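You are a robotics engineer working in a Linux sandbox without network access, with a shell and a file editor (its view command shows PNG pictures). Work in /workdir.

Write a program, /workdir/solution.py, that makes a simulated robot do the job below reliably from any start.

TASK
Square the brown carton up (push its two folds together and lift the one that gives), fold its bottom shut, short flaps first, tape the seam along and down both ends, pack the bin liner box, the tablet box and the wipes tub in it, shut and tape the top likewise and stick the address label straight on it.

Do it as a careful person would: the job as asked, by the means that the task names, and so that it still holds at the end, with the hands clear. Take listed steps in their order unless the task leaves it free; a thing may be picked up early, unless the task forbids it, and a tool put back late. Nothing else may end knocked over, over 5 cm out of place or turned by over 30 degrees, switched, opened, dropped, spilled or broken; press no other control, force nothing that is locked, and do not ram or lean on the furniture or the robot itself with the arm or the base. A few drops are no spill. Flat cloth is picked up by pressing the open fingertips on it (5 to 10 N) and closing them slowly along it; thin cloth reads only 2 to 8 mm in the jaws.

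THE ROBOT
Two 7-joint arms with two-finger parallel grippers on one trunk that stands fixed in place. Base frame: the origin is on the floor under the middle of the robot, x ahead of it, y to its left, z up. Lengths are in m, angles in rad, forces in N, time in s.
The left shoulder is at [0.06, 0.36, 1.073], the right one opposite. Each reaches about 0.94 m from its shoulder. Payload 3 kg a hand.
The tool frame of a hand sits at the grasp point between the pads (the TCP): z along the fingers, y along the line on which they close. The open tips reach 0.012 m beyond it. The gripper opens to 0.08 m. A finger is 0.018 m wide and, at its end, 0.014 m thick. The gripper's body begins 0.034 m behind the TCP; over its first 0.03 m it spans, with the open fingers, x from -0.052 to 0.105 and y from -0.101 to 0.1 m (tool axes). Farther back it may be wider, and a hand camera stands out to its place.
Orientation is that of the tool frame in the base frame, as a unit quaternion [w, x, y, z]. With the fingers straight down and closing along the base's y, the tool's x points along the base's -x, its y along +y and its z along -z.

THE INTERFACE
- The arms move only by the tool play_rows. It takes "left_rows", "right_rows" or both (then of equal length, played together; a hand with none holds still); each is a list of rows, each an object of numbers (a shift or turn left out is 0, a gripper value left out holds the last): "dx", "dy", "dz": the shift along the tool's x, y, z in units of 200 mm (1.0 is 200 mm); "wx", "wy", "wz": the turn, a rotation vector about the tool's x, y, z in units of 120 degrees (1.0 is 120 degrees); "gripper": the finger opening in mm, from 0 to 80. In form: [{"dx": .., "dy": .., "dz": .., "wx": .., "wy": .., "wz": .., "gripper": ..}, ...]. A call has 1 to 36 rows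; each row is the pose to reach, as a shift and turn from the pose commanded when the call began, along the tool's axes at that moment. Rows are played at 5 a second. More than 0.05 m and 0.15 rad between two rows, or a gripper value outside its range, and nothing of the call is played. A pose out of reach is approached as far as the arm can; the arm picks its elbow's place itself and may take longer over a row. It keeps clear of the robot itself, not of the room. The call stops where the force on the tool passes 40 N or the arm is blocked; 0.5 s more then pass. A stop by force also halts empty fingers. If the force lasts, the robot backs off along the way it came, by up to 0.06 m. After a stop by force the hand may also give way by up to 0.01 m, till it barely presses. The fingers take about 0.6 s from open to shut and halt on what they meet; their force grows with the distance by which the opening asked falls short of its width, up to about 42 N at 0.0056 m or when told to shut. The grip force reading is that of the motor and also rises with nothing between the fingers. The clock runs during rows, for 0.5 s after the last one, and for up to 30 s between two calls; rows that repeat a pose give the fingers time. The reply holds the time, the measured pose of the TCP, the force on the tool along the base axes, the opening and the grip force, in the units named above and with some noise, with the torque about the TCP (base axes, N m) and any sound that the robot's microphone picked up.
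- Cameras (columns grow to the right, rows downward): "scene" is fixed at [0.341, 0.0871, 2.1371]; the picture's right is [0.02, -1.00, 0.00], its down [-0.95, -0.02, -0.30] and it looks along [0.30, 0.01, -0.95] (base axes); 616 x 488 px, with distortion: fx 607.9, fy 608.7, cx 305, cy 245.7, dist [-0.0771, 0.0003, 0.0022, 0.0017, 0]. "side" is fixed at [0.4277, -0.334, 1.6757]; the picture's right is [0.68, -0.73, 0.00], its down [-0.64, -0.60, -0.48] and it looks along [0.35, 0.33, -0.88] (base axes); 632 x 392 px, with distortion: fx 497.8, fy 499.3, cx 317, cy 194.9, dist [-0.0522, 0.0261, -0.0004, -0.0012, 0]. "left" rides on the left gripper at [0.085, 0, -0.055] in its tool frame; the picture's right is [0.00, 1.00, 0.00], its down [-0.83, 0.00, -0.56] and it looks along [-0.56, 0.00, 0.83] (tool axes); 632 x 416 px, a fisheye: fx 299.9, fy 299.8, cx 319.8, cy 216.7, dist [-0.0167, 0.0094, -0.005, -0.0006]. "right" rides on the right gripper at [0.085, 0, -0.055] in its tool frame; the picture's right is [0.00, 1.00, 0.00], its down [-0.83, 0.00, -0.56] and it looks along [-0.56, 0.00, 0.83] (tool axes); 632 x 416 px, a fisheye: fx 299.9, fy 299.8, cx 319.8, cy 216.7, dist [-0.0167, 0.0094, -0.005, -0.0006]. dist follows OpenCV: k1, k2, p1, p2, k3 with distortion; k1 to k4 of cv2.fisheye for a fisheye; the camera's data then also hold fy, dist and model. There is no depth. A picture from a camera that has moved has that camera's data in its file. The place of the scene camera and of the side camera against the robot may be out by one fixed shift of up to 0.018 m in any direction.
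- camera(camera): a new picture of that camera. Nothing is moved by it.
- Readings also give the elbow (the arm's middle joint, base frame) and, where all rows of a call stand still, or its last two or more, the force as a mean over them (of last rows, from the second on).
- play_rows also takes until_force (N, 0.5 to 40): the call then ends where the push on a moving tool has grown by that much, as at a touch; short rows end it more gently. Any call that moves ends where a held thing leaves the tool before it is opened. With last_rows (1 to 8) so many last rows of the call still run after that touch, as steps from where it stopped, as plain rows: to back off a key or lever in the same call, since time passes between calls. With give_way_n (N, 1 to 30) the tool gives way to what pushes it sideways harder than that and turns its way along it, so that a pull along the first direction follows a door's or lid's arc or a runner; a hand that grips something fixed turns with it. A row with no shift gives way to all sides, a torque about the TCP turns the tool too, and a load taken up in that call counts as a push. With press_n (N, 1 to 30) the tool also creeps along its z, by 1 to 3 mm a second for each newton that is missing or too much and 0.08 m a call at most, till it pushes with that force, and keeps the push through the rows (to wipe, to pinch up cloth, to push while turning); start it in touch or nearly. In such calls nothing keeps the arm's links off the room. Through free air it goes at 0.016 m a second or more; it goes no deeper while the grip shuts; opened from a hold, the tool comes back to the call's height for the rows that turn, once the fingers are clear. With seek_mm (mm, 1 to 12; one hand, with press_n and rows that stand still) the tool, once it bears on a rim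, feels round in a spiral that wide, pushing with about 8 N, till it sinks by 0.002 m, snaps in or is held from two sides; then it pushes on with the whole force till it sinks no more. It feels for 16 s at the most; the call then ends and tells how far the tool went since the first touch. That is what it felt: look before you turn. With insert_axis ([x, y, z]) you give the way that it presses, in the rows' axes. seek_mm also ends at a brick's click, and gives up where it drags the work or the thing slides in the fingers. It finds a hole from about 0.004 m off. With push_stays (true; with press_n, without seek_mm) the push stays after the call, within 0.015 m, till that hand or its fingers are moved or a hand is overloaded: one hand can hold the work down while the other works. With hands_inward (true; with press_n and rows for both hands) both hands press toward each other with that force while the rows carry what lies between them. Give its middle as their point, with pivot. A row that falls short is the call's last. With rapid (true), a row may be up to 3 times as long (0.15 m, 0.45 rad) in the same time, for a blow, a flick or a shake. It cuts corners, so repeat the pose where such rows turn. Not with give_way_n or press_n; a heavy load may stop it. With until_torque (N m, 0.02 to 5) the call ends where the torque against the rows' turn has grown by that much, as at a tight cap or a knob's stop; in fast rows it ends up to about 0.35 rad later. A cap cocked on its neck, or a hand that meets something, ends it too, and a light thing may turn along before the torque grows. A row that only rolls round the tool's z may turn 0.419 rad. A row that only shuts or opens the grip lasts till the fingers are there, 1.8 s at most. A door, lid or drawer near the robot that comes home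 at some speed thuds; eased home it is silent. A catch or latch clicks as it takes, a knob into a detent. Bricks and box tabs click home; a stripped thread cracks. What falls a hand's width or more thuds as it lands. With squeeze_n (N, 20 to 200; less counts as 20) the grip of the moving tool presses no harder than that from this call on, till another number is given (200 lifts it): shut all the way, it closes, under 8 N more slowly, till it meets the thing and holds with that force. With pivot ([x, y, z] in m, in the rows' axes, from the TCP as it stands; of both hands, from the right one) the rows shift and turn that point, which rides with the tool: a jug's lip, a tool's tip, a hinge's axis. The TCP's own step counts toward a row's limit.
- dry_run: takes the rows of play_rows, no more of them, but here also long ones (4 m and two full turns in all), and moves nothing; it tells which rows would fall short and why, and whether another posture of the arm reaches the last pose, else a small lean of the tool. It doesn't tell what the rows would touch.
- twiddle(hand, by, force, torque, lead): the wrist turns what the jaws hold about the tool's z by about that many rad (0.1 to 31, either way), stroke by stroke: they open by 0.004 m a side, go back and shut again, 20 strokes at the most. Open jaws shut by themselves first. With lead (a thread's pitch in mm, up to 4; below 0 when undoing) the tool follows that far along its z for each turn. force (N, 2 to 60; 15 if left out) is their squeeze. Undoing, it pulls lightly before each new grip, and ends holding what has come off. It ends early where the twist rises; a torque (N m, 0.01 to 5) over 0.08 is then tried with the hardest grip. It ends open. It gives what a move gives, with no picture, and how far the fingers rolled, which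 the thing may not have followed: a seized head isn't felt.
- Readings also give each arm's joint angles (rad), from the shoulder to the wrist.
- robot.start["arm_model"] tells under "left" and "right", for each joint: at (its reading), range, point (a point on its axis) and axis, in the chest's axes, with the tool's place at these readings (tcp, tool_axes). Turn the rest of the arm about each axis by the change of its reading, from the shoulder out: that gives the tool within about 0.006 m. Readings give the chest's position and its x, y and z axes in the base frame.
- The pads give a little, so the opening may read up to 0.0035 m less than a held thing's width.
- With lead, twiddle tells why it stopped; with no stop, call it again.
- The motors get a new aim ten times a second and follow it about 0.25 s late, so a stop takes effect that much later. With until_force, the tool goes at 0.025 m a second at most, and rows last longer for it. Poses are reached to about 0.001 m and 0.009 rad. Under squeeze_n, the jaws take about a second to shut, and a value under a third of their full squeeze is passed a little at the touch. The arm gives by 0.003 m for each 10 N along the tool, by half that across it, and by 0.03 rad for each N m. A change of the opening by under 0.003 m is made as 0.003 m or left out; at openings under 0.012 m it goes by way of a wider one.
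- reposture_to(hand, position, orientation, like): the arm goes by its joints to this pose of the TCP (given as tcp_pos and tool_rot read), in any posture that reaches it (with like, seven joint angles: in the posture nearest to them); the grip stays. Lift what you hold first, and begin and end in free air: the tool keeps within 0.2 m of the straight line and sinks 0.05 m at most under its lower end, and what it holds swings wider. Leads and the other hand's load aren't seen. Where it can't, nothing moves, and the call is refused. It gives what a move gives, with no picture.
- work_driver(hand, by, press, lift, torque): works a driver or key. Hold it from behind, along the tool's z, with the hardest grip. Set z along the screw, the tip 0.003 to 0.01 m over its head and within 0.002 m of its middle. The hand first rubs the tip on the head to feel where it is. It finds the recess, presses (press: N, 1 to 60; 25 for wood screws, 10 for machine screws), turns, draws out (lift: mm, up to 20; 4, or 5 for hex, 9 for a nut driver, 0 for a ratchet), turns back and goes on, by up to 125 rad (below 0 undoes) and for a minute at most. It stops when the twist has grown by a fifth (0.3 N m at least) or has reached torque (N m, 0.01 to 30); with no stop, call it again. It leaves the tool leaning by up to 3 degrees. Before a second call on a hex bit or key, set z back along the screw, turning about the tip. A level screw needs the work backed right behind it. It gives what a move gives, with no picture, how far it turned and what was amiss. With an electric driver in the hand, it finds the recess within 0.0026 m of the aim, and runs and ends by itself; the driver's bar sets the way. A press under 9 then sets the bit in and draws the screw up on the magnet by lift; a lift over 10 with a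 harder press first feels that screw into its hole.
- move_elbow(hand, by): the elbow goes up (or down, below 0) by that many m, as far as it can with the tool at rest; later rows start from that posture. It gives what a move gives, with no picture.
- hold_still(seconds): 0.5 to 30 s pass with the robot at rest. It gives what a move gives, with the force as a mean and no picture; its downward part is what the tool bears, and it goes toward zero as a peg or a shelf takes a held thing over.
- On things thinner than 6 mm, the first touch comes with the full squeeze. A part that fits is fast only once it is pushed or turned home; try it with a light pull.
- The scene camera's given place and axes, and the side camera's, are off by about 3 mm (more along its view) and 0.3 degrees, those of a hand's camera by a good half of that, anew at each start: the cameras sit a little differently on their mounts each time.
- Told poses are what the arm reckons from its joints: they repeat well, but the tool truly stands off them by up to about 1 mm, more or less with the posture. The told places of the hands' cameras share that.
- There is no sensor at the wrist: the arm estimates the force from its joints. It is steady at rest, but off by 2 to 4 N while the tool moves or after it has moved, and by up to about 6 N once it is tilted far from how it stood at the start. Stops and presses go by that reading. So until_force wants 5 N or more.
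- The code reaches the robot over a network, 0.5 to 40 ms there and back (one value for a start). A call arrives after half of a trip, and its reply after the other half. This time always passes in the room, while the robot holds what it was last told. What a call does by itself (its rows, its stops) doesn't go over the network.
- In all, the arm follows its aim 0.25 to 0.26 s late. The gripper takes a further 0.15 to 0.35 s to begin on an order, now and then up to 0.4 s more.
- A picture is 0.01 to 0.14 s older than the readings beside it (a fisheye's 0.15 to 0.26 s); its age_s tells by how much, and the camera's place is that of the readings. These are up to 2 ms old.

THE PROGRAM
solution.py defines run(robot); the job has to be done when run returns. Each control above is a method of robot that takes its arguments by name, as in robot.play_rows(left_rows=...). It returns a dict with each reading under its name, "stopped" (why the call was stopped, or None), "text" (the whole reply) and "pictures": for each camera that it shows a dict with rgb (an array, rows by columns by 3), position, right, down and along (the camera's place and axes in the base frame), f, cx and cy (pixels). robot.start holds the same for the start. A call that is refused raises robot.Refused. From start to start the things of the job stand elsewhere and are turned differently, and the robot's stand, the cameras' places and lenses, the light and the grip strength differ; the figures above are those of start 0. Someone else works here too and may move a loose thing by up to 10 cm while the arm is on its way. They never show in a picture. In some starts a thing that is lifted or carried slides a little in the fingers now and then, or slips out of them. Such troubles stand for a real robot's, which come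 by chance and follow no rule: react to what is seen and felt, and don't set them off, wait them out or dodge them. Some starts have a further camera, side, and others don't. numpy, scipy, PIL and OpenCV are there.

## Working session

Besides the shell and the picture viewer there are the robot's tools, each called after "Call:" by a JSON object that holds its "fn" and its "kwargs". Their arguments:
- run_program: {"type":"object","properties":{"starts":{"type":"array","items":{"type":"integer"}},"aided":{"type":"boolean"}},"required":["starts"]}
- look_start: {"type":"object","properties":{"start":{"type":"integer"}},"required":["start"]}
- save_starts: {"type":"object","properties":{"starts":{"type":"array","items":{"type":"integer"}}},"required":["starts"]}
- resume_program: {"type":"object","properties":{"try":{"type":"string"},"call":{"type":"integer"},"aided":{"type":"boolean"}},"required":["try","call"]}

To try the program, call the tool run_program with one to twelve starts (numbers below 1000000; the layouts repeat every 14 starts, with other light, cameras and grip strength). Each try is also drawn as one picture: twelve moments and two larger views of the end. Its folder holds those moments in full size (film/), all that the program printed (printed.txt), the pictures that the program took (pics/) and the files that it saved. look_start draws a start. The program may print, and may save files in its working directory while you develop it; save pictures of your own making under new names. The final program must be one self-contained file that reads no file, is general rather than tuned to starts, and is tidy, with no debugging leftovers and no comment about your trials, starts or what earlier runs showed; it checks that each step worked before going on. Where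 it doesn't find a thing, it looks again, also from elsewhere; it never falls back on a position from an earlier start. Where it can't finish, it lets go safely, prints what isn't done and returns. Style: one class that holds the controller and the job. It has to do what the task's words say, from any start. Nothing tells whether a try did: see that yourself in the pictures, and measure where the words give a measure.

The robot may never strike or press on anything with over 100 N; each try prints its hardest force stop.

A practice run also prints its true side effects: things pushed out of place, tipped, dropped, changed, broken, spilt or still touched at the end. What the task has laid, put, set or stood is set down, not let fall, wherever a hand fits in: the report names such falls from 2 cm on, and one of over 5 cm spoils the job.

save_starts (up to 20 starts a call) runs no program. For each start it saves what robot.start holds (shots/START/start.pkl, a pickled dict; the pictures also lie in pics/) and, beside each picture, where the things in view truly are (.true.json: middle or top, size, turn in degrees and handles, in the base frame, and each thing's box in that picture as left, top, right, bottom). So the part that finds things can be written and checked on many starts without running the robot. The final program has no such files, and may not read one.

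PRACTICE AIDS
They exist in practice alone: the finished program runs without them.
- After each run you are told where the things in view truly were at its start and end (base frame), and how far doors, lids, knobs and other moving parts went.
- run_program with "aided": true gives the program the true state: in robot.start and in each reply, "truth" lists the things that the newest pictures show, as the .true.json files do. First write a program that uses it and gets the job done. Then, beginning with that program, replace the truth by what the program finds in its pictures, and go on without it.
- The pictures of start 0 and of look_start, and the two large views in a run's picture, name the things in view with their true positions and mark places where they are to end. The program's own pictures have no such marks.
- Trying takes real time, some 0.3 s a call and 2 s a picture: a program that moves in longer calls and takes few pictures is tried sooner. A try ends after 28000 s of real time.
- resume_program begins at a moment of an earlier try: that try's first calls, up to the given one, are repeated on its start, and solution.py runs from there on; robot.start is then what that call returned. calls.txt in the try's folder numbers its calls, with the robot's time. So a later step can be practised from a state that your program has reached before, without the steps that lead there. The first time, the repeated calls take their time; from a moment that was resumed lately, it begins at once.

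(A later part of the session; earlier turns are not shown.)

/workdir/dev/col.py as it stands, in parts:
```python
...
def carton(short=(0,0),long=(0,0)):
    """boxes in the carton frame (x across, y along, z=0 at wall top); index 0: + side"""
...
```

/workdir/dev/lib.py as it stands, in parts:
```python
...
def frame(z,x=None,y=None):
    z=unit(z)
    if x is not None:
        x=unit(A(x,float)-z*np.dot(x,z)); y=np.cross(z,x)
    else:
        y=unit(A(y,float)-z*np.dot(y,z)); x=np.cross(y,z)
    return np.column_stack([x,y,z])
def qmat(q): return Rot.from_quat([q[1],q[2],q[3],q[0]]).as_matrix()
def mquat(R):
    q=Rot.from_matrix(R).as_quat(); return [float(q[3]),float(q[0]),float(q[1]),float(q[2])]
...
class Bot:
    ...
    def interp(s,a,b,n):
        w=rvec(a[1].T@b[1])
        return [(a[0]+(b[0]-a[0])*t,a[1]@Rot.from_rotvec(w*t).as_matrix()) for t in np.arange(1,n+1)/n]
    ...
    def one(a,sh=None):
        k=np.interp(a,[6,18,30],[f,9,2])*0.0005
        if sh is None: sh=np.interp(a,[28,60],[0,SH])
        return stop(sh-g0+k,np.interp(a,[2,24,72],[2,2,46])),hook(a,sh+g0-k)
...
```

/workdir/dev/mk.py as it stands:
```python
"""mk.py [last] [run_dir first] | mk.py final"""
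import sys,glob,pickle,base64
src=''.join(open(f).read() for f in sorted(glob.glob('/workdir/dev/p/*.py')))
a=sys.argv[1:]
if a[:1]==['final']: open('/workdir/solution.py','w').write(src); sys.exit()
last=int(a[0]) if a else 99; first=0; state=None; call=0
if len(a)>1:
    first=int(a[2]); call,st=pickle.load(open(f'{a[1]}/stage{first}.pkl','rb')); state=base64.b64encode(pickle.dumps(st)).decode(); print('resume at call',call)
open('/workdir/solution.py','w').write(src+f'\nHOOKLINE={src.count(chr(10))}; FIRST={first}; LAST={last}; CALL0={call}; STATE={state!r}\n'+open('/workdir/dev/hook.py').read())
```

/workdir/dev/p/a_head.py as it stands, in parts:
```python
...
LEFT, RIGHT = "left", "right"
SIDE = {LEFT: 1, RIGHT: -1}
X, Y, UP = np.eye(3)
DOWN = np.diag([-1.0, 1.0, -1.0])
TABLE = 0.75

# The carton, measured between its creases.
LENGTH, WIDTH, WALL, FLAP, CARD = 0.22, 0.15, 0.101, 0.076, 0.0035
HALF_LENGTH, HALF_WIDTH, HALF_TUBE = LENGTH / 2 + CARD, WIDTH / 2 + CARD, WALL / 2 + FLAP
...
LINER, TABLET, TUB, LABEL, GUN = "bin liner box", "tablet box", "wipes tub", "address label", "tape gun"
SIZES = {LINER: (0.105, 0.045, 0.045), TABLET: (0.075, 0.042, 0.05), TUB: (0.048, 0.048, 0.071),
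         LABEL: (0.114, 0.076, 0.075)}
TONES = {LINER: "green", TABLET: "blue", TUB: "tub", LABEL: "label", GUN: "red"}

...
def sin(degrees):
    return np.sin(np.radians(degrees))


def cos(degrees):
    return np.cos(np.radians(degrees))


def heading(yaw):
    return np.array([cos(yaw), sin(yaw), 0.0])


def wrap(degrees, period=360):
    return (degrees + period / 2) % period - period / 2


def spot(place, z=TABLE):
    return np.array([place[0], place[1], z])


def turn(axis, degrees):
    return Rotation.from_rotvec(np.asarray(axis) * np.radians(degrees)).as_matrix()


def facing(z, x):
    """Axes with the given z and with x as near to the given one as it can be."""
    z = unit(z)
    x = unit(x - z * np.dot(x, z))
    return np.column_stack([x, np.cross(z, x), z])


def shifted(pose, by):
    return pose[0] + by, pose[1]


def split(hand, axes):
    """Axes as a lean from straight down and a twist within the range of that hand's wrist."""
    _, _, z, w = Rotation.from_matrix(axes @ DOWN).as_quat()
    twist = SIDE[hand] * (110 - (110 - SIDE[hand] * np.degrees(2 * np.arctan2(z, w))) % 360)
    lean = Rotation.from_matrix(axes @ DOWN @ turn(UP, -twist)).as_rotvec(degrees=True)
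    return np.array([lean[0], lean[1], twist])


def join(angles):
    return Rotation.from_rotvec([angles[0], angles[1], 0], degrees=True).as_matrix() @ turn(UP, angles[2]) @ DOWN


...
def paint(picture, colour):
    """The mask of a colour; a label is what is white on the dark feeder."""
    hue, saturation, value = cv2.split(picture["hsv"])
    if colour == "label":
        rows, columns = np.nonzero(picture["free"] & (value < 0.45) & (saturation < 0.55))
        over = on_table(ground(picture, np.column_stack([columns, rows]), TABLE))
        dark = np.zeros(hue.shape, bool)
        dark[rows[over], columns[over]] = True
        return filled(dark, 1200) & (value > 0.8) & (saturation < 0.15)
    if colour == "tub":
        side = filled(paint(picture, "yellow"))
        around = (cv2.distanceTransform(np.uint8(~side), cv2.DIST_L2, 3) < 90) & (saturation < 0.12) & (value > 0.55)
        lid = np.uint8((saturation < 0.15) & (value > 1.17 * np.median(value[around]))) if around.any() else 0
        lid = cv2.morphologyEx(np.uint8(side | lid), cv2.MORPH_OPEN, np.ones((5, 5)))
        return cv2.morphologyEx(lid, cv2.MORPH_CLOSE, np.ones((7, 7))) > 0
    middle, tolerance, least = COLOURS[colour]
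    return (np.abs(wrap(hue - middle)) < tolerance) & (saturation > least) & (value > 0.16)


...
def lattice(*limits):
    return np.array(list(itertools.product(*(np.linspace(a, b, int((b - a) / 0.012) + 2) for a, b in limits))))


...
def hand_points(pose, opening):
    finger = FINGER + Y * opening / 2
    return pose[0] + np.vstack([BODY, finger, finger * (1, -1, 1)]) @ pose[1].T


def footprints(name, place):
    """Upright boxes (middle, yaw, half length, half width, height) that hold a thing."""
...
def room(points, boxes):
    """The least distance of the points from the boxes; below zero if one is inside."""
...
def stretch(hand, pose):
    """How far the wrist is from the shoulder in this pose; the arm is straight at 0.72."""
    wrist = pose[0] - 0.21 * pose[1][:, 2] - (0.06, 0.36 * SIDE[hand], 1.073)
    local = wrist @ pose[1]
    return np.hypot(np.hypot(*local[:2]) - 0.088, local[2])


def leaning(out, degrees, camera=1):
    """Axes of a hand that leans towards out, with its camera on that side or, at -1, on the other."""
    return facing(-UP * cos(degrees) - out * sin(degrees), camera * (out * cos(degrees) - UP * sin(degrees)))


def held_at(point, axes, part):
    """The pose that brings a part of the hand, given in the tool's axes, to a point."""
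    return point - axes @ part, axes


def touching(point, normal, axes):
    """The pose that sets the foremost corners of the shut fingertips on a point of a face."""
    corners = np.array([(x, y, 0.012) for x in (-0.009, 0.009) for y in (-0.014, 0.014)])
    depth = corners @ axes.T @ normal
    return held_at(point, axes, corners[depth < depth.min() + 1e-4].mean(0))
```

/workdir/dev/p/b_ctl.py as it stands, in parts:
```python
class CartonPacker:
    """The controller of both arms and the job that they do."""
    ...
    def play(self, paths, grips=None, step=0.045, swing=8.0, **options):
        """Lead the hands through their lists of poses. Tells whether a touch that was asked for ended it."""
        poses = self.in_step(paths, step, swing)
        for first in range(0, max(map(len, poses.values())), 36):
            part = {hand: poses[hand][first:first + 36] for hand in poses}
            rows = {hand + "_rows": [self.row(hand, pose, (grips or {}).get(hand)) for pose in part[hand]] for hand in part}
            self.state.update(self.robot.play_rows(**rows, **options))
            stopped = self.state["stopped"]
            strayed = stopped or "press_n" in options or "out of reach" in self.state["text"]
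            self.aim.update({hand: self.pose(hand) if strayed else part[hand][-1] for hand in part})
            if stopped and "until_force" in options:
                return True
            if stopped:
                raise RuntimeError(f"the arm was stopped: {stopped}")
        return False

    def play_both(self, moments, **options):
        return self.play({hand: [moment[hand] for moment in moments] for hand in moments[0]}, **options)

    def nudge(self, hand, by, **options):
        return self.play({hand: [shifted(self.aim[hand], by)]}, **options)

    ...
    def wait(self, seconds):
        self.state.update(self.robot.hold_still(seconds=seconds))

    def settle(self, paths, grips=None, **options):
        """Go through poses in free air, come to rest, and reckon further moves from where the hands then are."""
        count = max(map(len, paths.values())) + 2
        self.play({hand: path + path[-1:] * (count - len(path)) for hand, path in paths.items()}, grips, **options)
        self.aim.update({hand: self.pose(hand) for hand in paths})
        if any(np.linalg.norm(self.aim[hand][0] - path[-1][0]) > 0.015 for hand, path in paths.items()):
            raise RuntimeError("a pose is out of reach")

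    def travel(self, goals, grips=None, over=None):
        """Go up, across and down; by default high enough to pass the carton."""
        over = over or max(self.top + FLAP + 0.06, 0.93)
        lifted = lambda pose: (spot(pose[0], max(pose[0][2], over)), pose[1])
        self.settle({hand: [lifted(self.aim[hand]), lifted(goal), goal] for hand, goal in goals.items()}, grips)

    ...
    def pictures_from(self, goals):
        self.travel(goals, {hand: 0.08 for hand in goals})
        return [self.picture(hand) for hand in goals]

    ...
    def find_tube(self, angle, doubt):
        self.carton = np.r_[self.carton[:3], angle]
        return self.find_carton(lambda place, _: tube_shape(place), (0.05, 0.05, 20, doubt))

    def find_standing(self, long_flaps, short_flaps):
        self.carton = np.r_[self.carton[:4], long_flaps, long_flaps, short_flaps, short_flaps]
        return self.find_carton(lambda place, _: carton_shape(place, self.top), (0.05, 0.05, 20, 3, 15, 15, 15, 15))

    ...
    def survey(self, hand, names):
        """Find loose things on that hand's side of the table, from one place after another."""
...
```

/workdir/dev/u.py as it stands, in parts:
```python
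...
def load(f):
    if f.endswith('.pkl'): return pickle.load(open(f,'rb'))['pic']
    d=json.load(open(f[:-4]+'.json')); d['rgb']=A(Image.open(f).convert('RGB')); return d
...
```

```bash
cd /workdir; python3 - <<'E'
s=open('dev/p/a_head.py').read()
s=s.replace('''        around = (cv2.distanceTransform(np.uint8(~side), cv2.DIST_L2, 3) < 90) & (saturation < 0.12) & (value > 0.55)
''','''        distance = cv2.distanceTransform(np.uint8(~side), cv2.DIST_L2, 3)
        around = (distance <= distance.min() + 90) & (saturation < 0.12) & (value > 0.55)
''')
s=s.replace('''TONES = {''','''# How each is packed: left, near, lean of the hand, tilt of the thing, the edge it lands on, depth of the floor.
PACKING = {LINER: (-0.012, 0.053, 24, 27, 0.0225, 0.095), TABLET: (-0.028, -0.013, 28, -7, -0.021, 0.099),
           TUB: (0.039, 0.0, 0, 0, 0.024, 0.099)}
TONES = {''')
s=s.replace('''TABLE = 0.75
''','''TABLE = 0.75
BENCH_X = 0.66
''')
s+='''

def backstop_pose(fold, across, lean, height=None):
    """The open fingertips stand against the fold of the lying carton that doesn't give."""
    height = 0.002 + 0.018 * sin(lean) if height is None else height
    return held_at(fold + UP * height, leaning(-across, lean, -1), (0.009, 0, 0.012))


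def hook_pose(fold, across, angle, inset=0.0):
    """One open finger hooks the fold that gives, with the carton opened by this angle."""
    ahead = np.cross(UP, across) * -np.sign(across[1])
    lean, radius = np.interp(angle, (6, 25), (18, 26)), WIDTH - inset
    along, back = ahead * sin(lean) - UP * cos(lean), -ahead * cos(lean) - UP * sin(lean)
    x, outward = back * cos(28) - across * sin(28), across * cos(28) + back * sin(28)
    reach = LENGTH + radius * cos(angle) + CARD * sin(angle) * (angle < 90)
    height = radius * sin(angle) + np.interp(angle, (15, 40), (0.01, 0.007)) - 0.08 * sin(28) * sin(lean)
    return fold + across * reach + UP * height - x * 0.009 - outward * 0.04 - along * 0.012, facing(along, x)


def clasp_poses(middle, axis, half_span, pitch, lean):
    """The fingertips of both hands face each other along the axis, pitched about it."""
    return {hand: held_at(middle + axis * side * half_span, turn(axis, pitch) @ leaning(axis * side, lean), (-0.009, 0, 0.012))
            for hand, side in SIDE.items()}


def grasp_pose(name, place, grip):
    """A grip is (twist against the thing, lean, sideways tilt, shift along the thing, depth below its top)."""
    twist, lean, tilt, shift, depth = grip
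    along = heading(place[2] + twist)
    return spot(place, TABLE + SIZES[name][2] - depth) + along * shift, turn(along, tilt) @ leaning(along, lean, -1)


def grip_width(name, grip):
    return SIZES[name][0 if grip[0] % 180 == 90 else 1]


def label_pose(tips, ahead, pitch):
    return held_at(tips, facing(ahead * cos(pitch) - UP * sin(pitch), np.cross(UP, ahead)), (0, 0, 0.012))


def tries(trouble, count=3):
    """Count attempts; a loop over them that isn't left early ends in this trouble."""
    yield from range(count)
    raise RuntimeError(trouble)
'''
open('dev/p/a_head.py','w').write(s)
s=open('dev/p/b_ctl.py').read()
s=s.replace('raise RuntimeError(f"the arm was stopped: {stopped}")','raise InterruptedError(f"the arm was stopped: {stopped}")')
open('dev/p/b_ctl.py','w').write(s)
E
cat > dev/p/c_goods.py <<'E'

    # The goods

    def obstacles(self, but):
        boxes = [box for name, place in self.places.items() if name != but for box in footprints(name, place)]
        if self.top < TABLE + 0.05:
            return boxes + [(spot(self.carton), self.carton[2], (LENGTH + WIDTH) / 2, HALF_TUBE, 0.012)]
        return boxes + [(spot(self.carton), self.carton[2], HALF_LENGTH, 0.135, self.top + FLAP - TABLE)]

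    def merit(self, name, place, grip):
        """How well the left hand can take a thing at that place with that grip; below zero if it can't."""
        pose = grasp_pose(name, place, grip)
        wrist = pose[0] - 0.21 * pose[1][:, 2]
        roll = split(LEFT, pose[1])[2] - np.degrees(np.arctan2(wrist[1] - 0.36, wrist[0] - 0.06))
        reach = max(stretch(LEFT, shifted(pose, UP * rise)) for rise in (0, 0.2))
        if not -200 < roll < 110 or reach > 0.717:
            return -1.0
        width = grip_width(name, grip)
        points = hand_points(pose, min(width + 0.024, 0.08))
        space = min(room(points, self.obstacles(name)), points[:, 2].min() - TABLE, 0.015) - 0.004
        doubt = 30 * max(reach - 0.685, 0) + abs(grip[2]) / 8 + grip[1] / 100 + 30 * abs(grip[3]) + 2 * (width > 0.07)
        return space / (1 + doubt)

    def packing_grips(self, name):
        return [(twist, PACKING[name][2], 0, 0, 0.007) for twist in range(0, 360, 30 if name == TUB else 180)]

    def moving_grips(self, name):
        twists = range(0, 360, {TUB: 30, TABLET: 90, LINER: 180}[name])
        shifts = (0, -0.02, 0.02) if name == LINER else (0,)
        return list(itertools.product(twists, (0, 15, 30, 40, 50), (0, -12, 12), shifts, (0.005, -0.002)))

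    def best_grip(self, name, place, grips):
        merit, grip = max((self.merit(name, place, grip), grip) for grip in grips)
        return grip if merit > 0 else None

    def pick(self, name, grips):
        """Take a thing with the best of these grips and lift it. Gives that grip, or None if none is free."""
        for _ in tries(f"the {name} can't be picked up", 5):
            place = self.places[name]
            grip = self.best_grip(name, place, grips)
            if grip is None:
                return None
            pose, width = grasp_pose(name, place, grip), grip_width(name, grip)
            picture, = self.pictures_from({LEFT: shifted(pose, UP * 0.07)})
            if not self.spot_thing(name, picture):
                self.survey(LEFT, [name])
                continue
            if name == TUB:
                self.places[name][2] = place[2]
            self.places[name][2] = place[2] + wrap(self.places[name][2] - place[2], 180)
            if np.linalg.norm((self.places[name] - place) * (1, 1, 0.001)) > 0.012:
                continue
            pose = grasp_pose(name, self.places[name], grip)
            self.play({LEFT: [shifted(pose, UP * 0.045)] * 4}, {LEFT: width + 0.024})
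            blocked = self.play({LEFT: [pose]}, step=0.01, until_force=9)
            if not blocked and abs(self.jaws(LEFT, 0, squeeze_n=25) - width) < 0.006:
                self.nudge(LEFT, UP * 0.03, step=0.01)
                self.nudge(LEFT, UP * 0.1, step=0.03)
                return grip
            self.jaws(LEFT, width + 0.024)
            self.nudge(LEFT, UP * 0.08, step=0.02)

    def free_place(self, name, grip):
        """The roomiest place clear of the bench from which the thing can be packed."""
        boxes, best = self.obstacles(name), (0.0, None)
        for place in itertools.product(np.arange(0.6, 0.81, 0.03), np.arange(self.bench + 0.32, 0.45, 0.03), range(0, 360, 30)):
            outline = lattice(*((-size / 2, size / 2) for size in SIZES[name][:2]), (0, 0)) @ turn(UP, -place[2])
            space = min(room(outline + spot(place), boxes), 0.06) - 0.015
            worth = space / (1 + np.linalg.norm((place - self.places[name])[:2]) + abs(wrap(place[2] - self.places[name][2])) / 500)
            if worth > best[0] and self.merit(name, place, grip) > 0.002:
                if max(self.merit(name, place, other) for other in self.packing_grips(name)) > 0.006:
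                    best = (worth, np.array(place))
        return self.places[name] if best[1] is None else best[1]

    def move_aside(self, name):
        grip = self.pick(name, self.moving_grips(name))
        if grip is None:
            raise RuntimeError(f"there is no room to take the {name}")
        place = self.free_place(name, grip)
        pose = grasp_pose(name, place, grip)
        self.travel({LEFT: shifted(pose, UP * 0.03)}, over=0.92)
        self.play({LEFT: [shifted(pose, UP * 0.008)]}, step=0.01)
        self.play({LEFT: [shifted(pose, -UP * 0.003)]}, step=0.003, until_force=6)
        self.jaws(LEFT, grip_width(name, grip) + 0.024)
        self.nudge(LEFT, UP * 0.08, step=0.02)
        self.places[name] = place

    def packing_pose(self, name, share, rise):
        """The pose with the thing this high over its place, and this share of the way from the carton's middle."""
        left, near, lean, tilt, edge, floor = PACKING[name]
        tilted = turn(self.left, tilt * share)
        position = self.on(left, near * share - edge, rise - floor) + tilted @ (self.near * edge + UP * (SIZES[name][2] - 0.007))
        return position, tilted @ leaning(self.left, lean, -1)

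    def pack(self, name):
        for _ in tries(f"the {name} can't be taken as the carton needs it"):
            grip = self.pick(name, self.packing_grips(name))
            if grip is not None:
                break
            self.move_aside(name)
        above = self.packing_pose(name, 0, 0.2)
        self.travel({LEFT: (above[0] + self.left * 0.25, above[1])})
        self.settle({LEFT: [above]})
        self.play({LEFT: [self.packing_pose(name, 0, 0.06)]}, step=0.018)
        self.play({LEFT: [self.packing_pose(name, t, 0.06 - 0.052 * t) for t in np.linspace(0, 1, 9)[1:]]})
        self.play({LEFT: [self.packing_pose(name, 1, 0)]}, step=0.003, until_force=6)
        self.jaws(LEFT, grip_width(name, grip) + 0.012)
        way = [(1, 0.012), *((t, 0.09 - 0.065 * t) for t in np.linspace(1, 0, 7)), (0, 0.21)]
        self.play({LEFT: [self.packing_pose(name, *stage) for stage in way]}, step=0.03)
        del self.places[name]
        self.picture(LEFT)
        self.nudge(LEFT, self.left * 0.25)

    def pack_goods(self):
        self.play({RIGHT: [(np.array([0.6, -0.42, 1.05]), DOWN)]})
        for name in (LINER, TABLET, TUB):
            self.pack(name)
        self.jaws(LEFT, 0.08, squeeze_n=200)
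        self.find_standing(-42, 0)
E
cat > dev/p/d_square.py <<'E'

    # Squaring and turning the carton

    def clear_bench(self):
        """Choose where to work, clear of the tape gun, and move the goods that are in the way there."""
        across = -Y * np.sign(sin(-self.carton[2]))
        middle = spot((BENCH_X, 0))
        fold = middle - across * (LENGTH + WIDTH) / 2
        poses = [backstop_pose(fold - across * 0.008, across, 2), backstop_pose(fold + across * 0.065, across, 58, 0.0238),
                 hook_pose(fold + across * 0.008, across, 2), hook_pose(fold + across * 0.08, across, 20),
                 *clasp_poses(middle + UP * 0.052, Y, HALF_WIDTH + 0.025, -35, 46).values()]
        swept = np.vstack([hand_points(pose, 0.08) for pose in poses]
                          + [middle + lattice((-HALF_TUBE, HALF_TUBE), (-0.185, 0.185), (0, 0))])

        def lack(name, y):
            return max(0.012 - room(swept + Y * y, footprints(name, self.places[name])), 0)

        def cost(y):
            return 1000 * lack(GUN, y) + sum(lack(name, y) > 0 for name in PACKING) + 25 * abs(y + 0.06)

        self.bench = min(np.arange(-0.11, 0.001, 0.005), key=cost)
        for name in (TUB, TABLET, LINER):
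            if lack(name, self.bench) > 0:
                self.move_aside(name)
        self.jaws(LEFT, 0.08, squeeze_n=200)

    def drag_to_bench(self):
        """Slide the flat carton under the fingertips of one hand till it lies straight at the bench."""
        for _ in tries("the flat carton can't be slid into place", 6):
            self.find_tube(2, 0.3)
            offset, twist = spot((BENCH_X - 0.005, self.bench)) - spot(self.carton), wrap(90 - self.carton[2], 180)
            if np.linalg.norm(offset) < 0.007 and abs(twist) < 2.5:
                return
            hand, other = (LEFT, RIGHT) if self.carton[1] + offset[1] / 2 > -0.02 else (RIGHT, LEFT)
            axes = turn(UP, -twist) @ DOWN
            lever = turn(UP, -twist) @ (-0.03, 0.05 * SIDE[hand], 0)
            start = spot(self.carton, TABLE + 0.034) + lever
            self.travel({hand: (start, axes), other: shifted(self.aim[other], Y * SIDE[other] * 0.12)})
            self.nudge(hand, -UP * 0.02, step=0.003, until_force=6)
            start = spot(start, self.aim[hand][0][2])
            way = [(start + offset * t + turn(UP, twist * t) @ lever - lever, turn(UP, twist * t) @ axes) for t in (0.35, 0.7, 1.07)]
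            self.play({hand: way}, step=0.012, swing=4, press_n=5)
            self.nudge(hand, UP * 0.06)

    def lift_fold(self, back, hook, fold, across):
        """Push the two folds together, raise the one that gives and carry the carton a little way with it."""
        def both(stop_at, hook_at, angle):
            return {back: backstop_pose(fold + across * stop_at, across, np.interp(angle, (24, 72), (2, 46))),
                    hook: hook_pose(fold + across * hook_at, across, angle)}

        self.travel({hand: shifted(pose, UP * 0.02) for hand, pose in both(-0.008, 0.008, 2).items()}, {back: 0.04, hook: 0.08})
        self.play_both([both(-0.008, 0.008, 2)], step=0.01)
        rest, closed = self.force(hook) - self.force(back), 0.0
        for _ in tries("the folds can't be pushed together", 8):
            self.play_both([both(closed, -closed, 2)] * 2)
            push = (self.force(hook) - self.force(back) - rest) @ across / 2
            if push > 28:
                break
            closed += np.clip((31 - push) * 0.0005, 0.001, 0.008)

        def stroke(angle, shift):
            inward = closed + 0.0005 * (np.interp(angle, (6, 18, 30), (push, 9, 2)) - push)
            return both(shift + inward, shift - inward, angle)

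        self.play_both([stroke(angle, 0) for angle in (3, 4.5, 6)])
        self.play_both([stroke(angle, np.interp(angle, (28, 60), (0, 0.08))) for angle in np.r_[8:20:2, 20:75:3]])
        self.play_both([stroke(angle, 0.08) for angle in range(71, 22, -4)] + [both(0.074, 0.082, 20)])
        return fold + across * 0.08

    def push_over(self, back, hook, fold, across, start):
        """Bend the walls well past square and hold them there, so that they spring back to square."""
        def both(angle):
            slope = max(((height - CARD) * cos(angle) - CARD) / sin(angle) * -1 - depth
                        for height, depth in ((0.0085, 0.0095), (0.0238, 0)))
            return {back: backstop_pose(fold + across * (0.001 - slope), across, 58, 0.0238),
                    hook: hook_pose(fold, across, angle, np.interp(angle, (20, 60, 86, 100, 120), (0, 0.001, 0.009, 0.008, 0.001)))}

        self.settle({back: [backstop_pose(fold - across * 0.015, across, 2), backstop_pose(fold - across * 0.012, across, 58, 0.0238)]},
                    step=0.01, swing=7)
        self.play_both([both(start)], step=0.008)
        self.play_both([both(angle) for angle in np.arange(start, 87, 3)])
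        self.play({back: [shifted(self.aim[back], UP * up - across * out) for up, out in ((0.005, 0.02), (0.16, 0.04))]}, step=0.035)
        self.play({hook: [both(angle)[hook] for angle in np.linspace(90, 134, 12)]})
        self.wait(25)
        self.play({hook: [hook_pose(fold, across, angle) for angle in np.linspace(130, 100, 10)]
                   + [hook_pose(fold + across * 0.01 * i, across, 100, -0.003 * i) for i in range(1, 8)]})

    def square(self):
        for _ in tries("the carton doesn't stay square"):
            if self.carton[3] < 15:
                self.drag_to_bench()
            across, angle = heading(self.carton[2]), self.carton[3]
            back, hook = (LEFT, RIGHT) if across[1] < 0 else (RIGHT, LEFT)
            fold = spot(self.carton) - across * (LENGTH + WIDTH * cos(angle)) / 2
            if angle < 15:
                fold, angle = self.lift_fold(back, hook, fold, across), 20
            else:
                self.travel({back: backstop_pose(fold - across * 0.015, across, 2),
                             hook: hook_pose(fold + across * 0.012, across, angle)}, {back: 0.04, hook: 0.08})
            self.push_over(back, hook, fold, across, angle)
            self.carton[:2], self.top = (fold + across * LENGTH / 2)[:2], TABLE + WIDTH + 2 * CARD
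            self.find_tube(90, 30)
            if abs(self.carton[3] - 90) < 10:
                return

    def roll(self, yaw, half_span, lean, half, grip, way, goal):
        """Take the carton between both hands and roll it a quarter turn, away from the robot if way is 1.

        The hands face each other along yaw. half holds half the carton's depth and height before the roll,
        grip where the hands take it: ahead of its middle and above the table.
        """
        def clasp(share, gap, rise=0.0, pitch=None):
            axis = heading(yaw + (90 - yaw) * share)
            middle = spot(self.carton[:2] + (goal - self.carton[:2]) * share, TABLE + rise + half @ (sin(90 * share), cos(90 * share)))
            middle += turn(axis, way * 90 * share) @ (np.cross(axis, UP) * grip[0] + UP * (grip[1] - half[1]))
            return clasp_poses(middle, axis, half_span + gap, 10 + way * (90 * share - 45) if pitch is None else pitch, lean)

        half, goal = np.array(half), np.array(goal)
        if self.aim[LEFT][0][2] > self.top + 0.1:
            self.travel(clasp(0, 0.025), {LEFT: 0.05, RIGHT: 0.05}, over=self.top + 0.12)
        else:
            self.settle({hand: [clasp(0, 0.025, pitch=pitch)[hand] for pitch in range(-35, 56, 15)] for hand in SIDE}, step=0.025)
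        rest = self.force(LEFT) - self.force(RIGHT)
        self.play_both([clasp(0, -0.005)], step=0.008)
        if (self.force(LEFT) - self.force(RIGHT) - rest) @ heading(yaw) / 2 < 4:
            raise RuntimeError("the carton isn't between the hands")
        self.play_both([clasp(0, -0.005, 0.01)] + [clasp(share, -0.005, 0.02) for share in np.linspace(0, 1, 17)])
        self.play_both([clasp(1, -0.005, 0.001)], step=0.006)
        self.play_both([clasp(1, 0.025)], step=0.008)
        self.carton[:2] = goal

    def swing_to_bench(self):
        """Carry the open carton by a long flap till it stands at the bench with its seam pointing ahead."""
        def pinch(place, rise):
            return spot(place, self.top + 0.066 + rise) - heading(place[2] + 90) * (WIDTH + CARD) / 2, turn(UP, place[2]) @ DOWN

        goal = np.array([BENCH_X, self.bench, 0])
        for _ in tries("the carton can't be set straight", 4):
            self.find_standing(0, 0)
            start = np.r_[self.carton[:2], wrap(self.carton[2] + 45, 180) - 45]
            if np.linalg.norm((start - goal)[:2]) < 0.012 and abs(start[2]) < 4:
                self.carton[2] = start[2]
                return
            self.travel({RIGHT: pinch(start, 0.05), LEFT: shifted(self.aim[LEFT], Y * 0.15)}, {RIGHT: 0.04})
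            self.play({RIGHT: [pinch(start, 0)]}, step=0.02)
            if self.jaws(RIGHT, 0) > 0.0005:
                self.play({RIGHT: [pinch(start + (goal - start) * share, 0.02) for share in np.linspace(0, 1, 16)]}, step=0.01)
                self.play({RIGHT: [pinch(goal, 0)]}, step=0.005)
                self.carton[:3] = goal
            self.jaws(RIGHT, 0.03)

    def stand_bottom_up(self):
        way = -np.sign(sin(self.carton[2]))
        self.roll(wrap(self.carton[2] - 90, 180) + 90, HALF_LENGTH, 42, (HALF_TUBE, HALF_WIDTH), (0, 0.11), way, (BENCH_X - 0.012, self.bench))
        self.carton, self.top = np.r_[self.carton[:2], -90, 0], TABLE + WALL + FLAP - 0.0005
        self.swing_to_bench()

    def stand_upright(self):
        half, goal = (self.top - TABLE + CARD / 2) / 2, (BENCH_X, self.bench)
        self.roll(self.carton[2] + 90, HALF_WIDTH, 46, (HALF_LENGTH, half), (0, 0.125), -1, goal)
        self.roll(90, HALF_WIDTH, 46, (half, HALF_LENGTH), (-0.021, HALF_LENGTH), -1, goal)
        self.carton, self.top = np.r_[goal, 0, -self.carton[3]], TABLE + WALL + 0.0015
        self.swing_to_bench()
E
cat > dev/p/e_flaps.py <<'E'

    # The flaps

    @property
    def left(self):
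        return heading(self.carton[2] + 90)

    @property
    def near(self):
        return -heading(self.carton[2])

    def on(self, left, near, up):
        """A point counted from the middle of the standing carton's rim."""
        return spot(self.carton, self.top + up) + self.left * left + self.near * near

    def on_long_flap(self, side, angle, radius, face, axes, gap=0.0):
        """The pose that touches the outer (face 1) or inner (face -1) face of a long flap folded in by this angle."""
        out = self.left * side
        normal = face * (out * cos(angle) + UP * sin(angle))
        point = self.on(side * (WIDTH + CARD) / 2, 0, 0) + (UP * cos(angle) - out * sin(angle)) * radius
        return touching(point + normal * (CARD / 2 + gap), normal, axes)

    def spread_long_flaps(self):
        """Bend both long flaps outward, out of the way of the short ones and of the goods."""
        def both(angle, gap=0.0):
            return {hand: self.on_long_flap(side, angle, 0.051, -1, leaning(self.left * side, 8), gap) for hand, side in SIDE.items()}

        for _ in tries("the long flaps don't stay open"):
            start = min(max(self.carton[4:6]), 2)
            self.travel(both(start, 0.012), {LEFT: 0, RIGHT: 0})
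            self.play_both([both(angle) for angle in np.linspace(start, -77, 12)])
            self.wait(8)
            self.play_both([both(angle) for angle in np.linspace(-68, -28, 4)])
            self.find_standing(-42, 0)
            if max(self.carton[4:6]) < -28:
                return

    def crease_pose(self, end, angle, rise=0.0):
        """The shut fingertips bear on the free edge of the near (end 1) or far (end -1) short flap."""
        axes = turn(self.left, np.interp(angle, (20, 75), (-18, 0)) * (end < 0)) @ leaning(-self.left, 12, -1)
        height = FLAP * cos(angle) + CARD / 2 * sin(angle) - np.interp(angle, (25, 45), (0.007, 0.005))
        height += 0.018 * np.tan(np.radians(max(angle - 90, 0)))
        return held_at(self.on(-0.012, end * ((LENGTH + CARD) / 2 - FLAP * sin(angle)), height + rise), axes, (-0.009, 0.004 * end, 0.012))

    def fold_short_flaps(self):
        for _ in tries("the short flaps don't stay down"):
            self.nudge(LEFT, self.left * 0.1)
            for end, start in zip((-1, 1), self.carton[6:8]):
                if start < 40:
                    self.travel({RIGHT: self.crease_pose(end, start, 0.008)}, {RIGHT: 0}, over=self.top + FLAP + 0.05)
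                    self.play({RIGHT: [self.crease_pose(end, angle) for angle in np.linspace(start, 108, 18)]})
                    self.wait(8)
                    self.play({RIGHT: [self.crease_pose(end, angle) for angle in np.linspace(100, 50, 5)]})
            self.find_standing(-40, 60)
            if min(self.carton[6:8]) > 40:
                return

    def push_pose(self, hand, angle, gap=0.0):
        if hand == LEFT:
            axes = leaning(self.left, np.interp(angle, (-30, 60, 90), (75, 70, 52)))
            return self.on_long_flap(1, angle, np.interp(angle, (-15, 40), (0.071, 0.055)), 1, axes, gap)
        return self.on_long_flap(-1, angle, 0.058, 1, leaning(-self.left, np.interp(angle, (-40, 20), (60, 42)), -1), gap)

    def fold_long_flaps(self):
        """Hold both short flaps flat with the right hand, fold the left long flap on them, then the right one."""
        def hold(height):
            return held_at(self.on(-0.02, 0, height), leaning(-self.left, 28, -1), (-0.009, 0, 0.012))

        def push(hand, first, last, count):
            self.play({hand: [self.push_pose(hand, angle) for angle in np.linspace(first, last, count)]})

        def outside(hand):
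            return shifted(self.push_pose(hand, -40, 0.02), self.left * SIDE[hand] * 0.035)

        self.travel({LEFT: outside(LEFT), RIGHT: hold(0.045)}, {LEFT: 0, RIGHT: 0.08})
        self.play({LEFT: [self.push_pose(LEFT, -40, 0.012)], RIGHT: [hold(-0.011)]}, step=0.008)
        push(LEFT, -40, 70, 25)
        position, axes = shifted(self.aim[RIGHT], UP * 0.02)
        self.play({RIGHT: [(position, axes), (position - axes[:, 2] * 0.09, axes)]}, step=0.035)
        push(LEFT, 75, 94, 5)
        self.travel({RIGHT: outside(RIGHT)}, {RIGHT: 0}, over=self.top + FLAP + 0.04)
        self.play({RIGHT: [self.push_pose(RIGHT, -40, 0.012)]}, step=0.02)
        push(RIGHT, -40, 92, 20)
        self.wait(8)
        self.play({hand: [self.push_pose(hand, angle) for angle in np.linspace(86, 40, 6)] for hand in SIDE})
        self.play({hand: [shifted(self.aim[hand], UP * 0.07 + self.left * side * 0.08)] for hand, side in SIDE.items()})
        self.find_standing(52, 75)
        if min(self.carton[4:6]) < 35:
            raise RuntimeError("the long flaps don't stay down")

    # The tape

    def gun_pose(self, rise):
        place = self.places[GUN]
        return spot(place, 0.78 + rise) + heading(place[2]) * 0.035, turn(UP, place[2]) @ DOWN

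    def take_gun(self):
        for _ in tries("the tape gun can't be picked up", 5):
            place = self.places[GUN]
            picture, = self.pictures_from({RIGHT: self.gun_pose(0.14)})
            if not self.spot_thing(GUN, picture):
                self.survey(RIGHT, [GUN])
            elif np.linalg.norm((self.places[GUN] - place) * (1, 1, 0.001)) < 0.02:
                self.settle({RIGHT: [self.gun_pose(0.045)]}, {RIGHT: 0.055}, step=0.03)
                blocked = self.play({RIGHT: [self.gun_pose(0)]}, step=0.01, until_force=9)
                if not blocked and abs(self.jaws(RIGHT, 0) - 0.022) < 0.003:
                    self.picture(RIGHT)
                    self.play({RIGHT: [self.gun_pose(0.03)]}, step=0.01)
                    self.play({RIGHT: [self.gun_pose(0.25)]}, step=0.03)
                    return
                self.jaws(RIGHT, 0.055)

    def put_gun_back(self):
        position, axes = self.aim[RIGHT]
        self.settle({RIGHT: [(position - self.left * 0.1 + UP * 0.03, axes), (np.array([0.58, -0.33, 1.15]), axes),
                             self.gun_pose(0.28), self.gun_pose(0.02)]}, step=0.035)
        self.picture(RIGHT)
        self.play({RIGHT: [self.gun_pose(-0.01)]}, step=0.004, until_force=6)
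        self.jaws(RIGHT, 0.055)
        self.nudge(RIGHT, UP * 0.1)

    def roller_pose(self, near, up, lean=0.0):
        """The pose that has the gun's roller there, with the handle leaning towards the robot."""
        x, y = UP * cos(lean) + self.near * sin(lean), UP * sin(lean) - self.near * cos(lean)
        return held_at(self.on(0, near, up), np.column_stack([x, y, np.cross(x, y)]), (-0.2, -0.034, 0))

    def run_roller(self, stages):
        self.play({RIGHT: [self.roller_pose(*stage) for stage in stages]})

    def tape(self, tail):
        """Hold the flaps shut and run the gun up the far end, along the seam and down the near end."""
        def straddle(height):
            return self.on(0, 0.078, height + 0.012), facing(-UP, self.near)

        self.travel({LEFT: straddle(0.06), RIGHT: self.gun_pose(0.2)}, {LEFT: 0.036})
        self.play({LEFT: [straddle(-0.003)]}, step=0.01)
        self.take_gun()
        start = self.roller_pose(-0.14, -tail)
        self.settle({RIGHT: [(np.array([0.68, -0.36, 1.12]), self.aim[RIGHT][1]), (np.array([0.72, -0.3, 1.18]), start[1]),
                             shifted(start, UP * 0.1), start]}, step=0.035)
        self.picture(RIGHT)
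        self.run_roller([(near, -tail) for near in (-0.134, -0.128, -0.124, -0.12, -0.117, -0.117, -0.117)])
        self.run_roller([(-0.117, up) for up in np.linspace(0.005 - tail, -0.011, 8)]
                        + [(-0.118, -0.005), (-0.119, 0.002), (-0.119, 0.009), (-0.117, 0.015), (-0.112, 0.018), (-0.104, 0.018)])
        self.run_roller([(-0.102, 0.014), (-0.102, 0.012)] + [(near, 0.012) for near in np.linspace(-0.098, -0.065, 8)])
        anchor = touching(self.on(0.052, 0.02, CARD / 2), UP, leaning(self.left, 45))
        self.nudge(LEFT, UP * 0.03)
        self.settle({LEFT: [shifted(anchor, (self.left + UP) * 0.06), shifted(anchor, UP * 0.01)]}, {LEFT: 0})
        self.play({LEFT: [shifted(anchor, -UP * 0.006)]}, step=0.005)
        self.run_roller([(near, 0.012) for near in np.linspace(-0.06, 0.09, 20)])
        self.run_roller([(0.09 + 0.01 * t, 0.012 - 0.003 * t, 55 * t) for t in np.linspace(0, 1, 14)[1:]])
        corner = ((0.106, 0.01), (0.112, 0.011), (0.118, 0.01), (0.123, 0.006), (0.125, 0), (0.124, -0.006), (0.122, -0.012))
        self.run_roller([(*point, 55) for point in corner] + [(0.119, up, 55) for up in np.linspace(-0.018, -tail, 8)])
        self.run_roller([(0.119, -tail, lean) for lean in np.repeat((50, 46, 42), 3)])
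        self.run_roller([(near, -tail, 42) for near in np.linspace(0.125, 0.165, 6)])
        self.nudge(LEFT, self.left * 0.03 + UP * 0.06)
        self.put_gun_back()
        self.find_standing(90, 90)
        if min(self.carton[4:6]) < 80:
            raise RuntimeError("the tape doesn't hold the flaps")

    # The label

    def stick_label(self):
        for _ in tries("the label can't be taken"):
            place = self.places[LABEL]
            ahead = heading(place[2])
            picture, = self.pictures_from({LEFT: (spot(place, 0.96) - ahead * 0.12, leaning(-ahead, 15))})
            if not self.spot_thing(LABEL, picture):
                self.survey(LEFT, [LABEL])
                continue
            ahead = heading(self.places[LABEL][2])
            tips = spot(self.places[LABEL], TABLE + SIZES[LABEL][2]) - ahead * 0.044
            self.travel({LEFT: label_pose(tips - ahead * 0.04, ahead, 40)}, {LEFT: 0.03}, over=0.93)
            self.play({LEFT: [label_pose(tips, ahead, 40), label_pose(tips + UP * 0.009, ahead, 40)]}, step=0.008)
            self.jaws(LEFT, 0)
            self.nudge(LEFT, UP * 0.1, step=0.006)
            self.picture(LEFT)
            break
        ahead, end = -self.near, self.on(0.037, -0.057, 0.002)
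        self.travel({LEFT: label_pose(end - ahead * 0.077 + UP * 0.09, ahead, 30)}, over=self.top + 0.13)
        self.wait(1)
        self.picture(LEFT)
        stages = ((0.077, 0.064, 30), (0.086, 0.05, 38), (0.092, 0.038, 48), (0.094, 0.03, 55))
        self.play({LEFT: [label_pose(end - ahead * back + UP * up, ahead, pitch) for back, up, pitch in stages]}, step=0.004, swing=3)
        self.jaws(LEFT, 0.014)
        self.nudge(LEFT, UP * 0.02 - ahead * 0.03, step=0.004)
        self.find_standing(90, 90)
        axes = facing(-UP, self.near)
        self.travel({LEFT: (self.on(0.037, -0.045, 0.04), axes), RIGHT: shifted(self.aim[RIGHT], -Y * 0.15)}, {LEFT: 0.03})
        for near in np.linspace(-0.045, 0.045, 4):
            self.play({LEFT: [(self.on(0.037, near, up), axes) for up in (0.025, 0.016, 0.012, 0.009, 0.009, 0.009)]})
            self.nudge(LEFT, UP * 0.016)
        self.find_standing(90, 90)
E
cat > dev/p/z_run.py <<'E'

    # The job

    def steps(self):
        return [("finding the things", self.find_everything),
                ("making room", self.clear_bench),
                ("squaring the carton", self.square),
                ("standing it bottom up", self.stand_bottom_up),
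                ("opening the long bottom flaps", self.spread_long_flaps),
                ("folding the short bottom flaps", self.fold_short_flaps),
                ("folding the long bottom flaps", self.fold_long_flaps),
                ("taping the bottom", lambda: self.tape(0.055)),
                ("turning the carton upright", self.stand_upright),
                ("opening the long top flaps", self.spread_long_flaps),
                ("packing the goods", self.pack_goods),
                ("folding the short top flaps", self.fold_short_flaps),
                ("folding the long top flaps", self.fold_long_flaps),
                ("taping the top", lambda: self.tape(0.047)),
                ("sticking the label on", self.stick_label)]

    def let_go(self):
        pass

    def work(self):
        steps = self.steps()
        for index, (_, step) in enumerate(steps):
            try:
                step()
            except (RuntimeError, InterruptedError, self.robot.Refused) as trouble:
                print(f"Given up because {trouble}. Not done: " + "; ".join(name for name, _ in steps[index:]))
                self.let_go()
                return
        print("The carton is packed, taped and labelled.")


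def run(robot):
    CartonPacker(robot).work()
E
cat > dev/fake.py <<'E'
"""dry logic test: ideal robot, truth-free; finds crashes and unreachable poses"""
exec(open('/workdir/dev/vt.py').read())
import kin
class Fake:
    class Refused(Exception): pass
    def __init__(s):
        s.start=pickle.load(open('/workdir/shots/0/start.pkl','rb')); s.st={k:v for k,v in s.start.items() if k!='pictures'}; s.t=0; s.worst=(0,)
    def play_rows(s,**kw):
        for h in SIDE:
            if h+'_rows' not in kw: continue
            p=np.array(s.st[h+'_tcp_pos']); R=kin.qmat(s.st[h+'_tool_rot']); pp,RR=p,R
            for r in kw[h+'_rows']:
                p1=p+R@[r['dx'],r['dy'],r['dz']]*0.2; R1=R@Rotation.from_rotvec(np.array([r['wx'],r['wy'],r['wz']])*120,degrees=True).as_matrix()
                assert np.linalg.norm(p1-pp)<0.05 and Rotation.from_matrix(RR.T@R1).magnitude()<0.15,(p1-pp,Rotation.from_matrix(RR.T@R1).magnitude())
                pp,RR=p1,R1; s.worst=max(s.worst,(round(stretch(h,(p1,R1)),3),h,tuple(p1.round(3))))
            s.st[h+'_tcp_pos']=p1; s.st[h+'_tool_rot']=kin.mquat(R1); n=len(kw[h+'_rows'])
        s.t+=n*0.2+0.5
        return {**s.st,'stopped':None,'text':''}
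    def hold_still(s,seconds): s.t+=seconds; return {}
class J(CartonPacker):
    k=0
    def picture(s,h): return None
    def spot_thing(s,n,p): return True
    def match_carton(s,*a): return s.carton.astype(float),1
    def force(s,h):
        s.k+=1; return np.array([0,SIDE[h]*s.k*5.,0])*s.sg
    def jaws(s,h,o,**k):
        super().jaws(h,o,**k); import inspect; f=inspect.stack()[1]; return f.frame.f_locals.get('width',0.022)
    def drag_to_bench(s):
        try: super().drag_to_bench()
        except RuntimeError: s.carton=np.array([BENCH_X-0.005,s.bench,np.sign(s.carton[2])*90,2])
def layout(n):
    T={}
    for f in glob.glob(f'/workdir/shots/{n}/pics/*.true.json'):
        for t in json.load(open(f))['things']: T[t['name']]=t
    return T
if __name__=='__main__':
  for n in map(int,sys.argv[1:]):
    T=layout(n); r=Fake(); j=J(r); j.places={k:np.array([*T[k]['centre'][:2],wrap(T[k]['yaw']+90*(k==LABEL),180)]) for k in SIZES}; j.places[GUN]=np.array([0.66,-0.419,10])
    c=T.get('brown carton',dict(centre=[0.7,0.025],yaw=-90)); j.carton=np.r_[(spot(c['centre'])+heading(c['yaw'])*0.075)[:2],c['yaw'],2]; o=f'{n}'; t0=time.time()
    P=j.pick; moved=[]
    def pick(name,grips):
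        g=P(name,grips); moved.append((name[:3],g)); return g
    j.pick=pick
    for name,step in j.steps()[1:]:
        r.worst=(0,); j.sg=1 if 'squar' not in name else 1
        try: step()
        except RuntimeError as e: o+=f'\n  {name}: {e}'
        if r.worst[0]>0.70: o+=f'\n  {name} {r.worst[0]} {r.worst[1]} {[float(v) for v in r.worst[2]]}'
    print(o,f'\n  bench {j.bench:.3f} t {r.t:.0f} cpu {time.time()-t0:.0f}',moved)
E
python3 dev/fake.py 0 1 2 3 4 5 6 7 8 9 10 11 12 13
```

```text
0 
  bench -0.060 t 718 cpu 1 [('bin', (180, 24, 0, 0, 0.007)), ('tab', (180, 28, 0, 0, 0.007)), ('wip', (330, 0, 0, 0, 0.007))]
1 
  bench -0.090 t 736 cpu 2 [('bin', (0, 24, 0, 0, 0.007)), ('tab', None), ('tab', (180, 15, -12, 0, -0.002)), ('tab', (180, 28, 0, 0, 0.007)), ('wip', (330, 0, 0, 0, 0.007))]
2
  packing the goods 0.702 left [0.843, 0.211, 0.988] 
  bench -0.075 t 769 cpu 3 [('bin', None), ('bin', (0, 0, 0, 0, -0.002)), ('bin', (0, 24, 0, 0, 0.007)), ('tab', None), ('tab', (270, 0, 0, 0, 0.005)), ('tab', (0, 28, 0, 0, 0.007)), ('wip', None), ('wip', (180, 15, 0, 0, 0.005)), ('wip', (330, 0, 0, 0, 0.007))]
3 
  bench -0.060 t 736 cpu 2 [('bin', (0, 24, 0, 0, 0.007)), ('tab', None), ('tab', (270, 0, 12, 0, -0.002)), ('tab', (180, 28, 0, 0, 0.007)), ('wip', (330, 0, 0, 0, 0.007))]
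4 
  bench -0.065 t 747 cpu 3 [('wip', (330, 0, 0, 0, 0.005)), ('bin', (180, 24, 0, 0, 0.007)), ('tab', (180, 28, 0, 0, 0.007)), ('wip', (330, 0, 0, 0, 0.007))]
5
  packing the goods 0.714 left [0.928, 0.144, 0.802] 
  bench -0.060 t 765 cpu 3 [('wip', (330, 0, 0, 0, 0.005)), ('bin', None), ('bin', (0, 0, 0, 0, 0.005)), ('bin', (0, 24, 0, 0, 0.007)), ('tab', None), ('tab', (90, 40, 0, 0, -0.002)), ('tab', (180, 28, 0, 0, 0.007)), ('wip', (330, 0, 0, 0, 0.007))]
6
  standing it bottom up 0.701 left [0.682, 0.023, 0.879] 
  bench -0.100 t 731 cpu 1 [('bin', (180, 24, 0, 0, 0.007)), ('tab', (180, 28, 0, 0, 0.007)), ('wip', (330, 0, 0, 0, 0.007))]
7
  packing the goods 0.706 left [0.73, 0.243, 0.988] 
  bench -0.060 t 775 cpu 4 [('wip', (330, 0, 0, 0, -0.002)), ('bin', None), ('bin', (180, 40, 0, 0.02, -0.002)), ('bin', (180, 24, 0, 0, 0.007)), ('tab', None), ('tab', (270, 40, 0, 0, 0.005)), ('tab', (0, 28, 0, 0, 0.007)), ('wip', (330, 0, 0, 0, 0.007))]
8 
  bench -0.080 t 752 cpu 2 [('bin', None), ('bin', (180, 50, 0, 0.02, -0.002)), ('bin', (0, 24, 0, 0, 0.007)), ('tab', (180, 28, 0, 0, 0.007)), ('wip', (330, 0, 0, 0, 0.007))]
9 
  bench -0.060 t 751 cpu 3 [('wip', (330, 0, 0, 0, 0.005)), ('tab', (180, 0, 0, 0, 0.005)), ('bin', (0, 24, 0, 0, 0.007)), ('tab', (180, 28, 0, 0, 0.007)), ('wip', (330, 0, 0, 0, 0.007))]
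10 
  bench -0.060 t 758 cpu 3 [('wip', (330, 0, 0, 0, 0.005)), ('tab', (0, 0, 12, 0, 0.005)), ('bin', None), ('bin', (0, 0, 0, 0, -0.002)), ('bin', (0, 24, 0, 0, 0.007)), ('tab', (0, 28, 0, 0, 0.007)), ('wip', (330, 0, 0, 0, 0.007))]
11
  standing it bottom up 0.701 left [0.682, 0.023, 0.879] 
  bench -0.100 t 708 cpu 1 [('bin', (0, 24, 0, 0, 0.007)), ('tab', (180, 28, 0, 0, 0.007)), ('wip', (330, 0, 0, 0, 0.007))]
12 
  bench -0.060 t 741 cpu 2 [('wip', (330, 0, 0, 0, 0.005)), ('bin', (180, 24, 0, 0, 0.007)), ('tab', None), ('tab', (180, 0, 0, 0, -0.002)), ('tab', (0, 28, 0, 0, 0.007)), ('wip', (330, 0, 0, 0, 0.007))]
13 
  bench -0.060 t 751 cpu 2 [('tab', (180, 0, 0, 0, 0.005)), ('bin', (0, 0, 0, 0, 0.005)), ('bin', (0, 24, 0, 0, 0.007)), ('tab', (0, 28, 0, 0, 0.007)), ('wip', (330, 0, 0, 0, 0.007))]
```

```bash
cd /workdir; sed -i 's/+ 2 \* (width > 0.07)/+ 8 * (width > 0.07)/' dev/p/c_goods.py; python3 dev/mk.py
```

```text
(no output)
```

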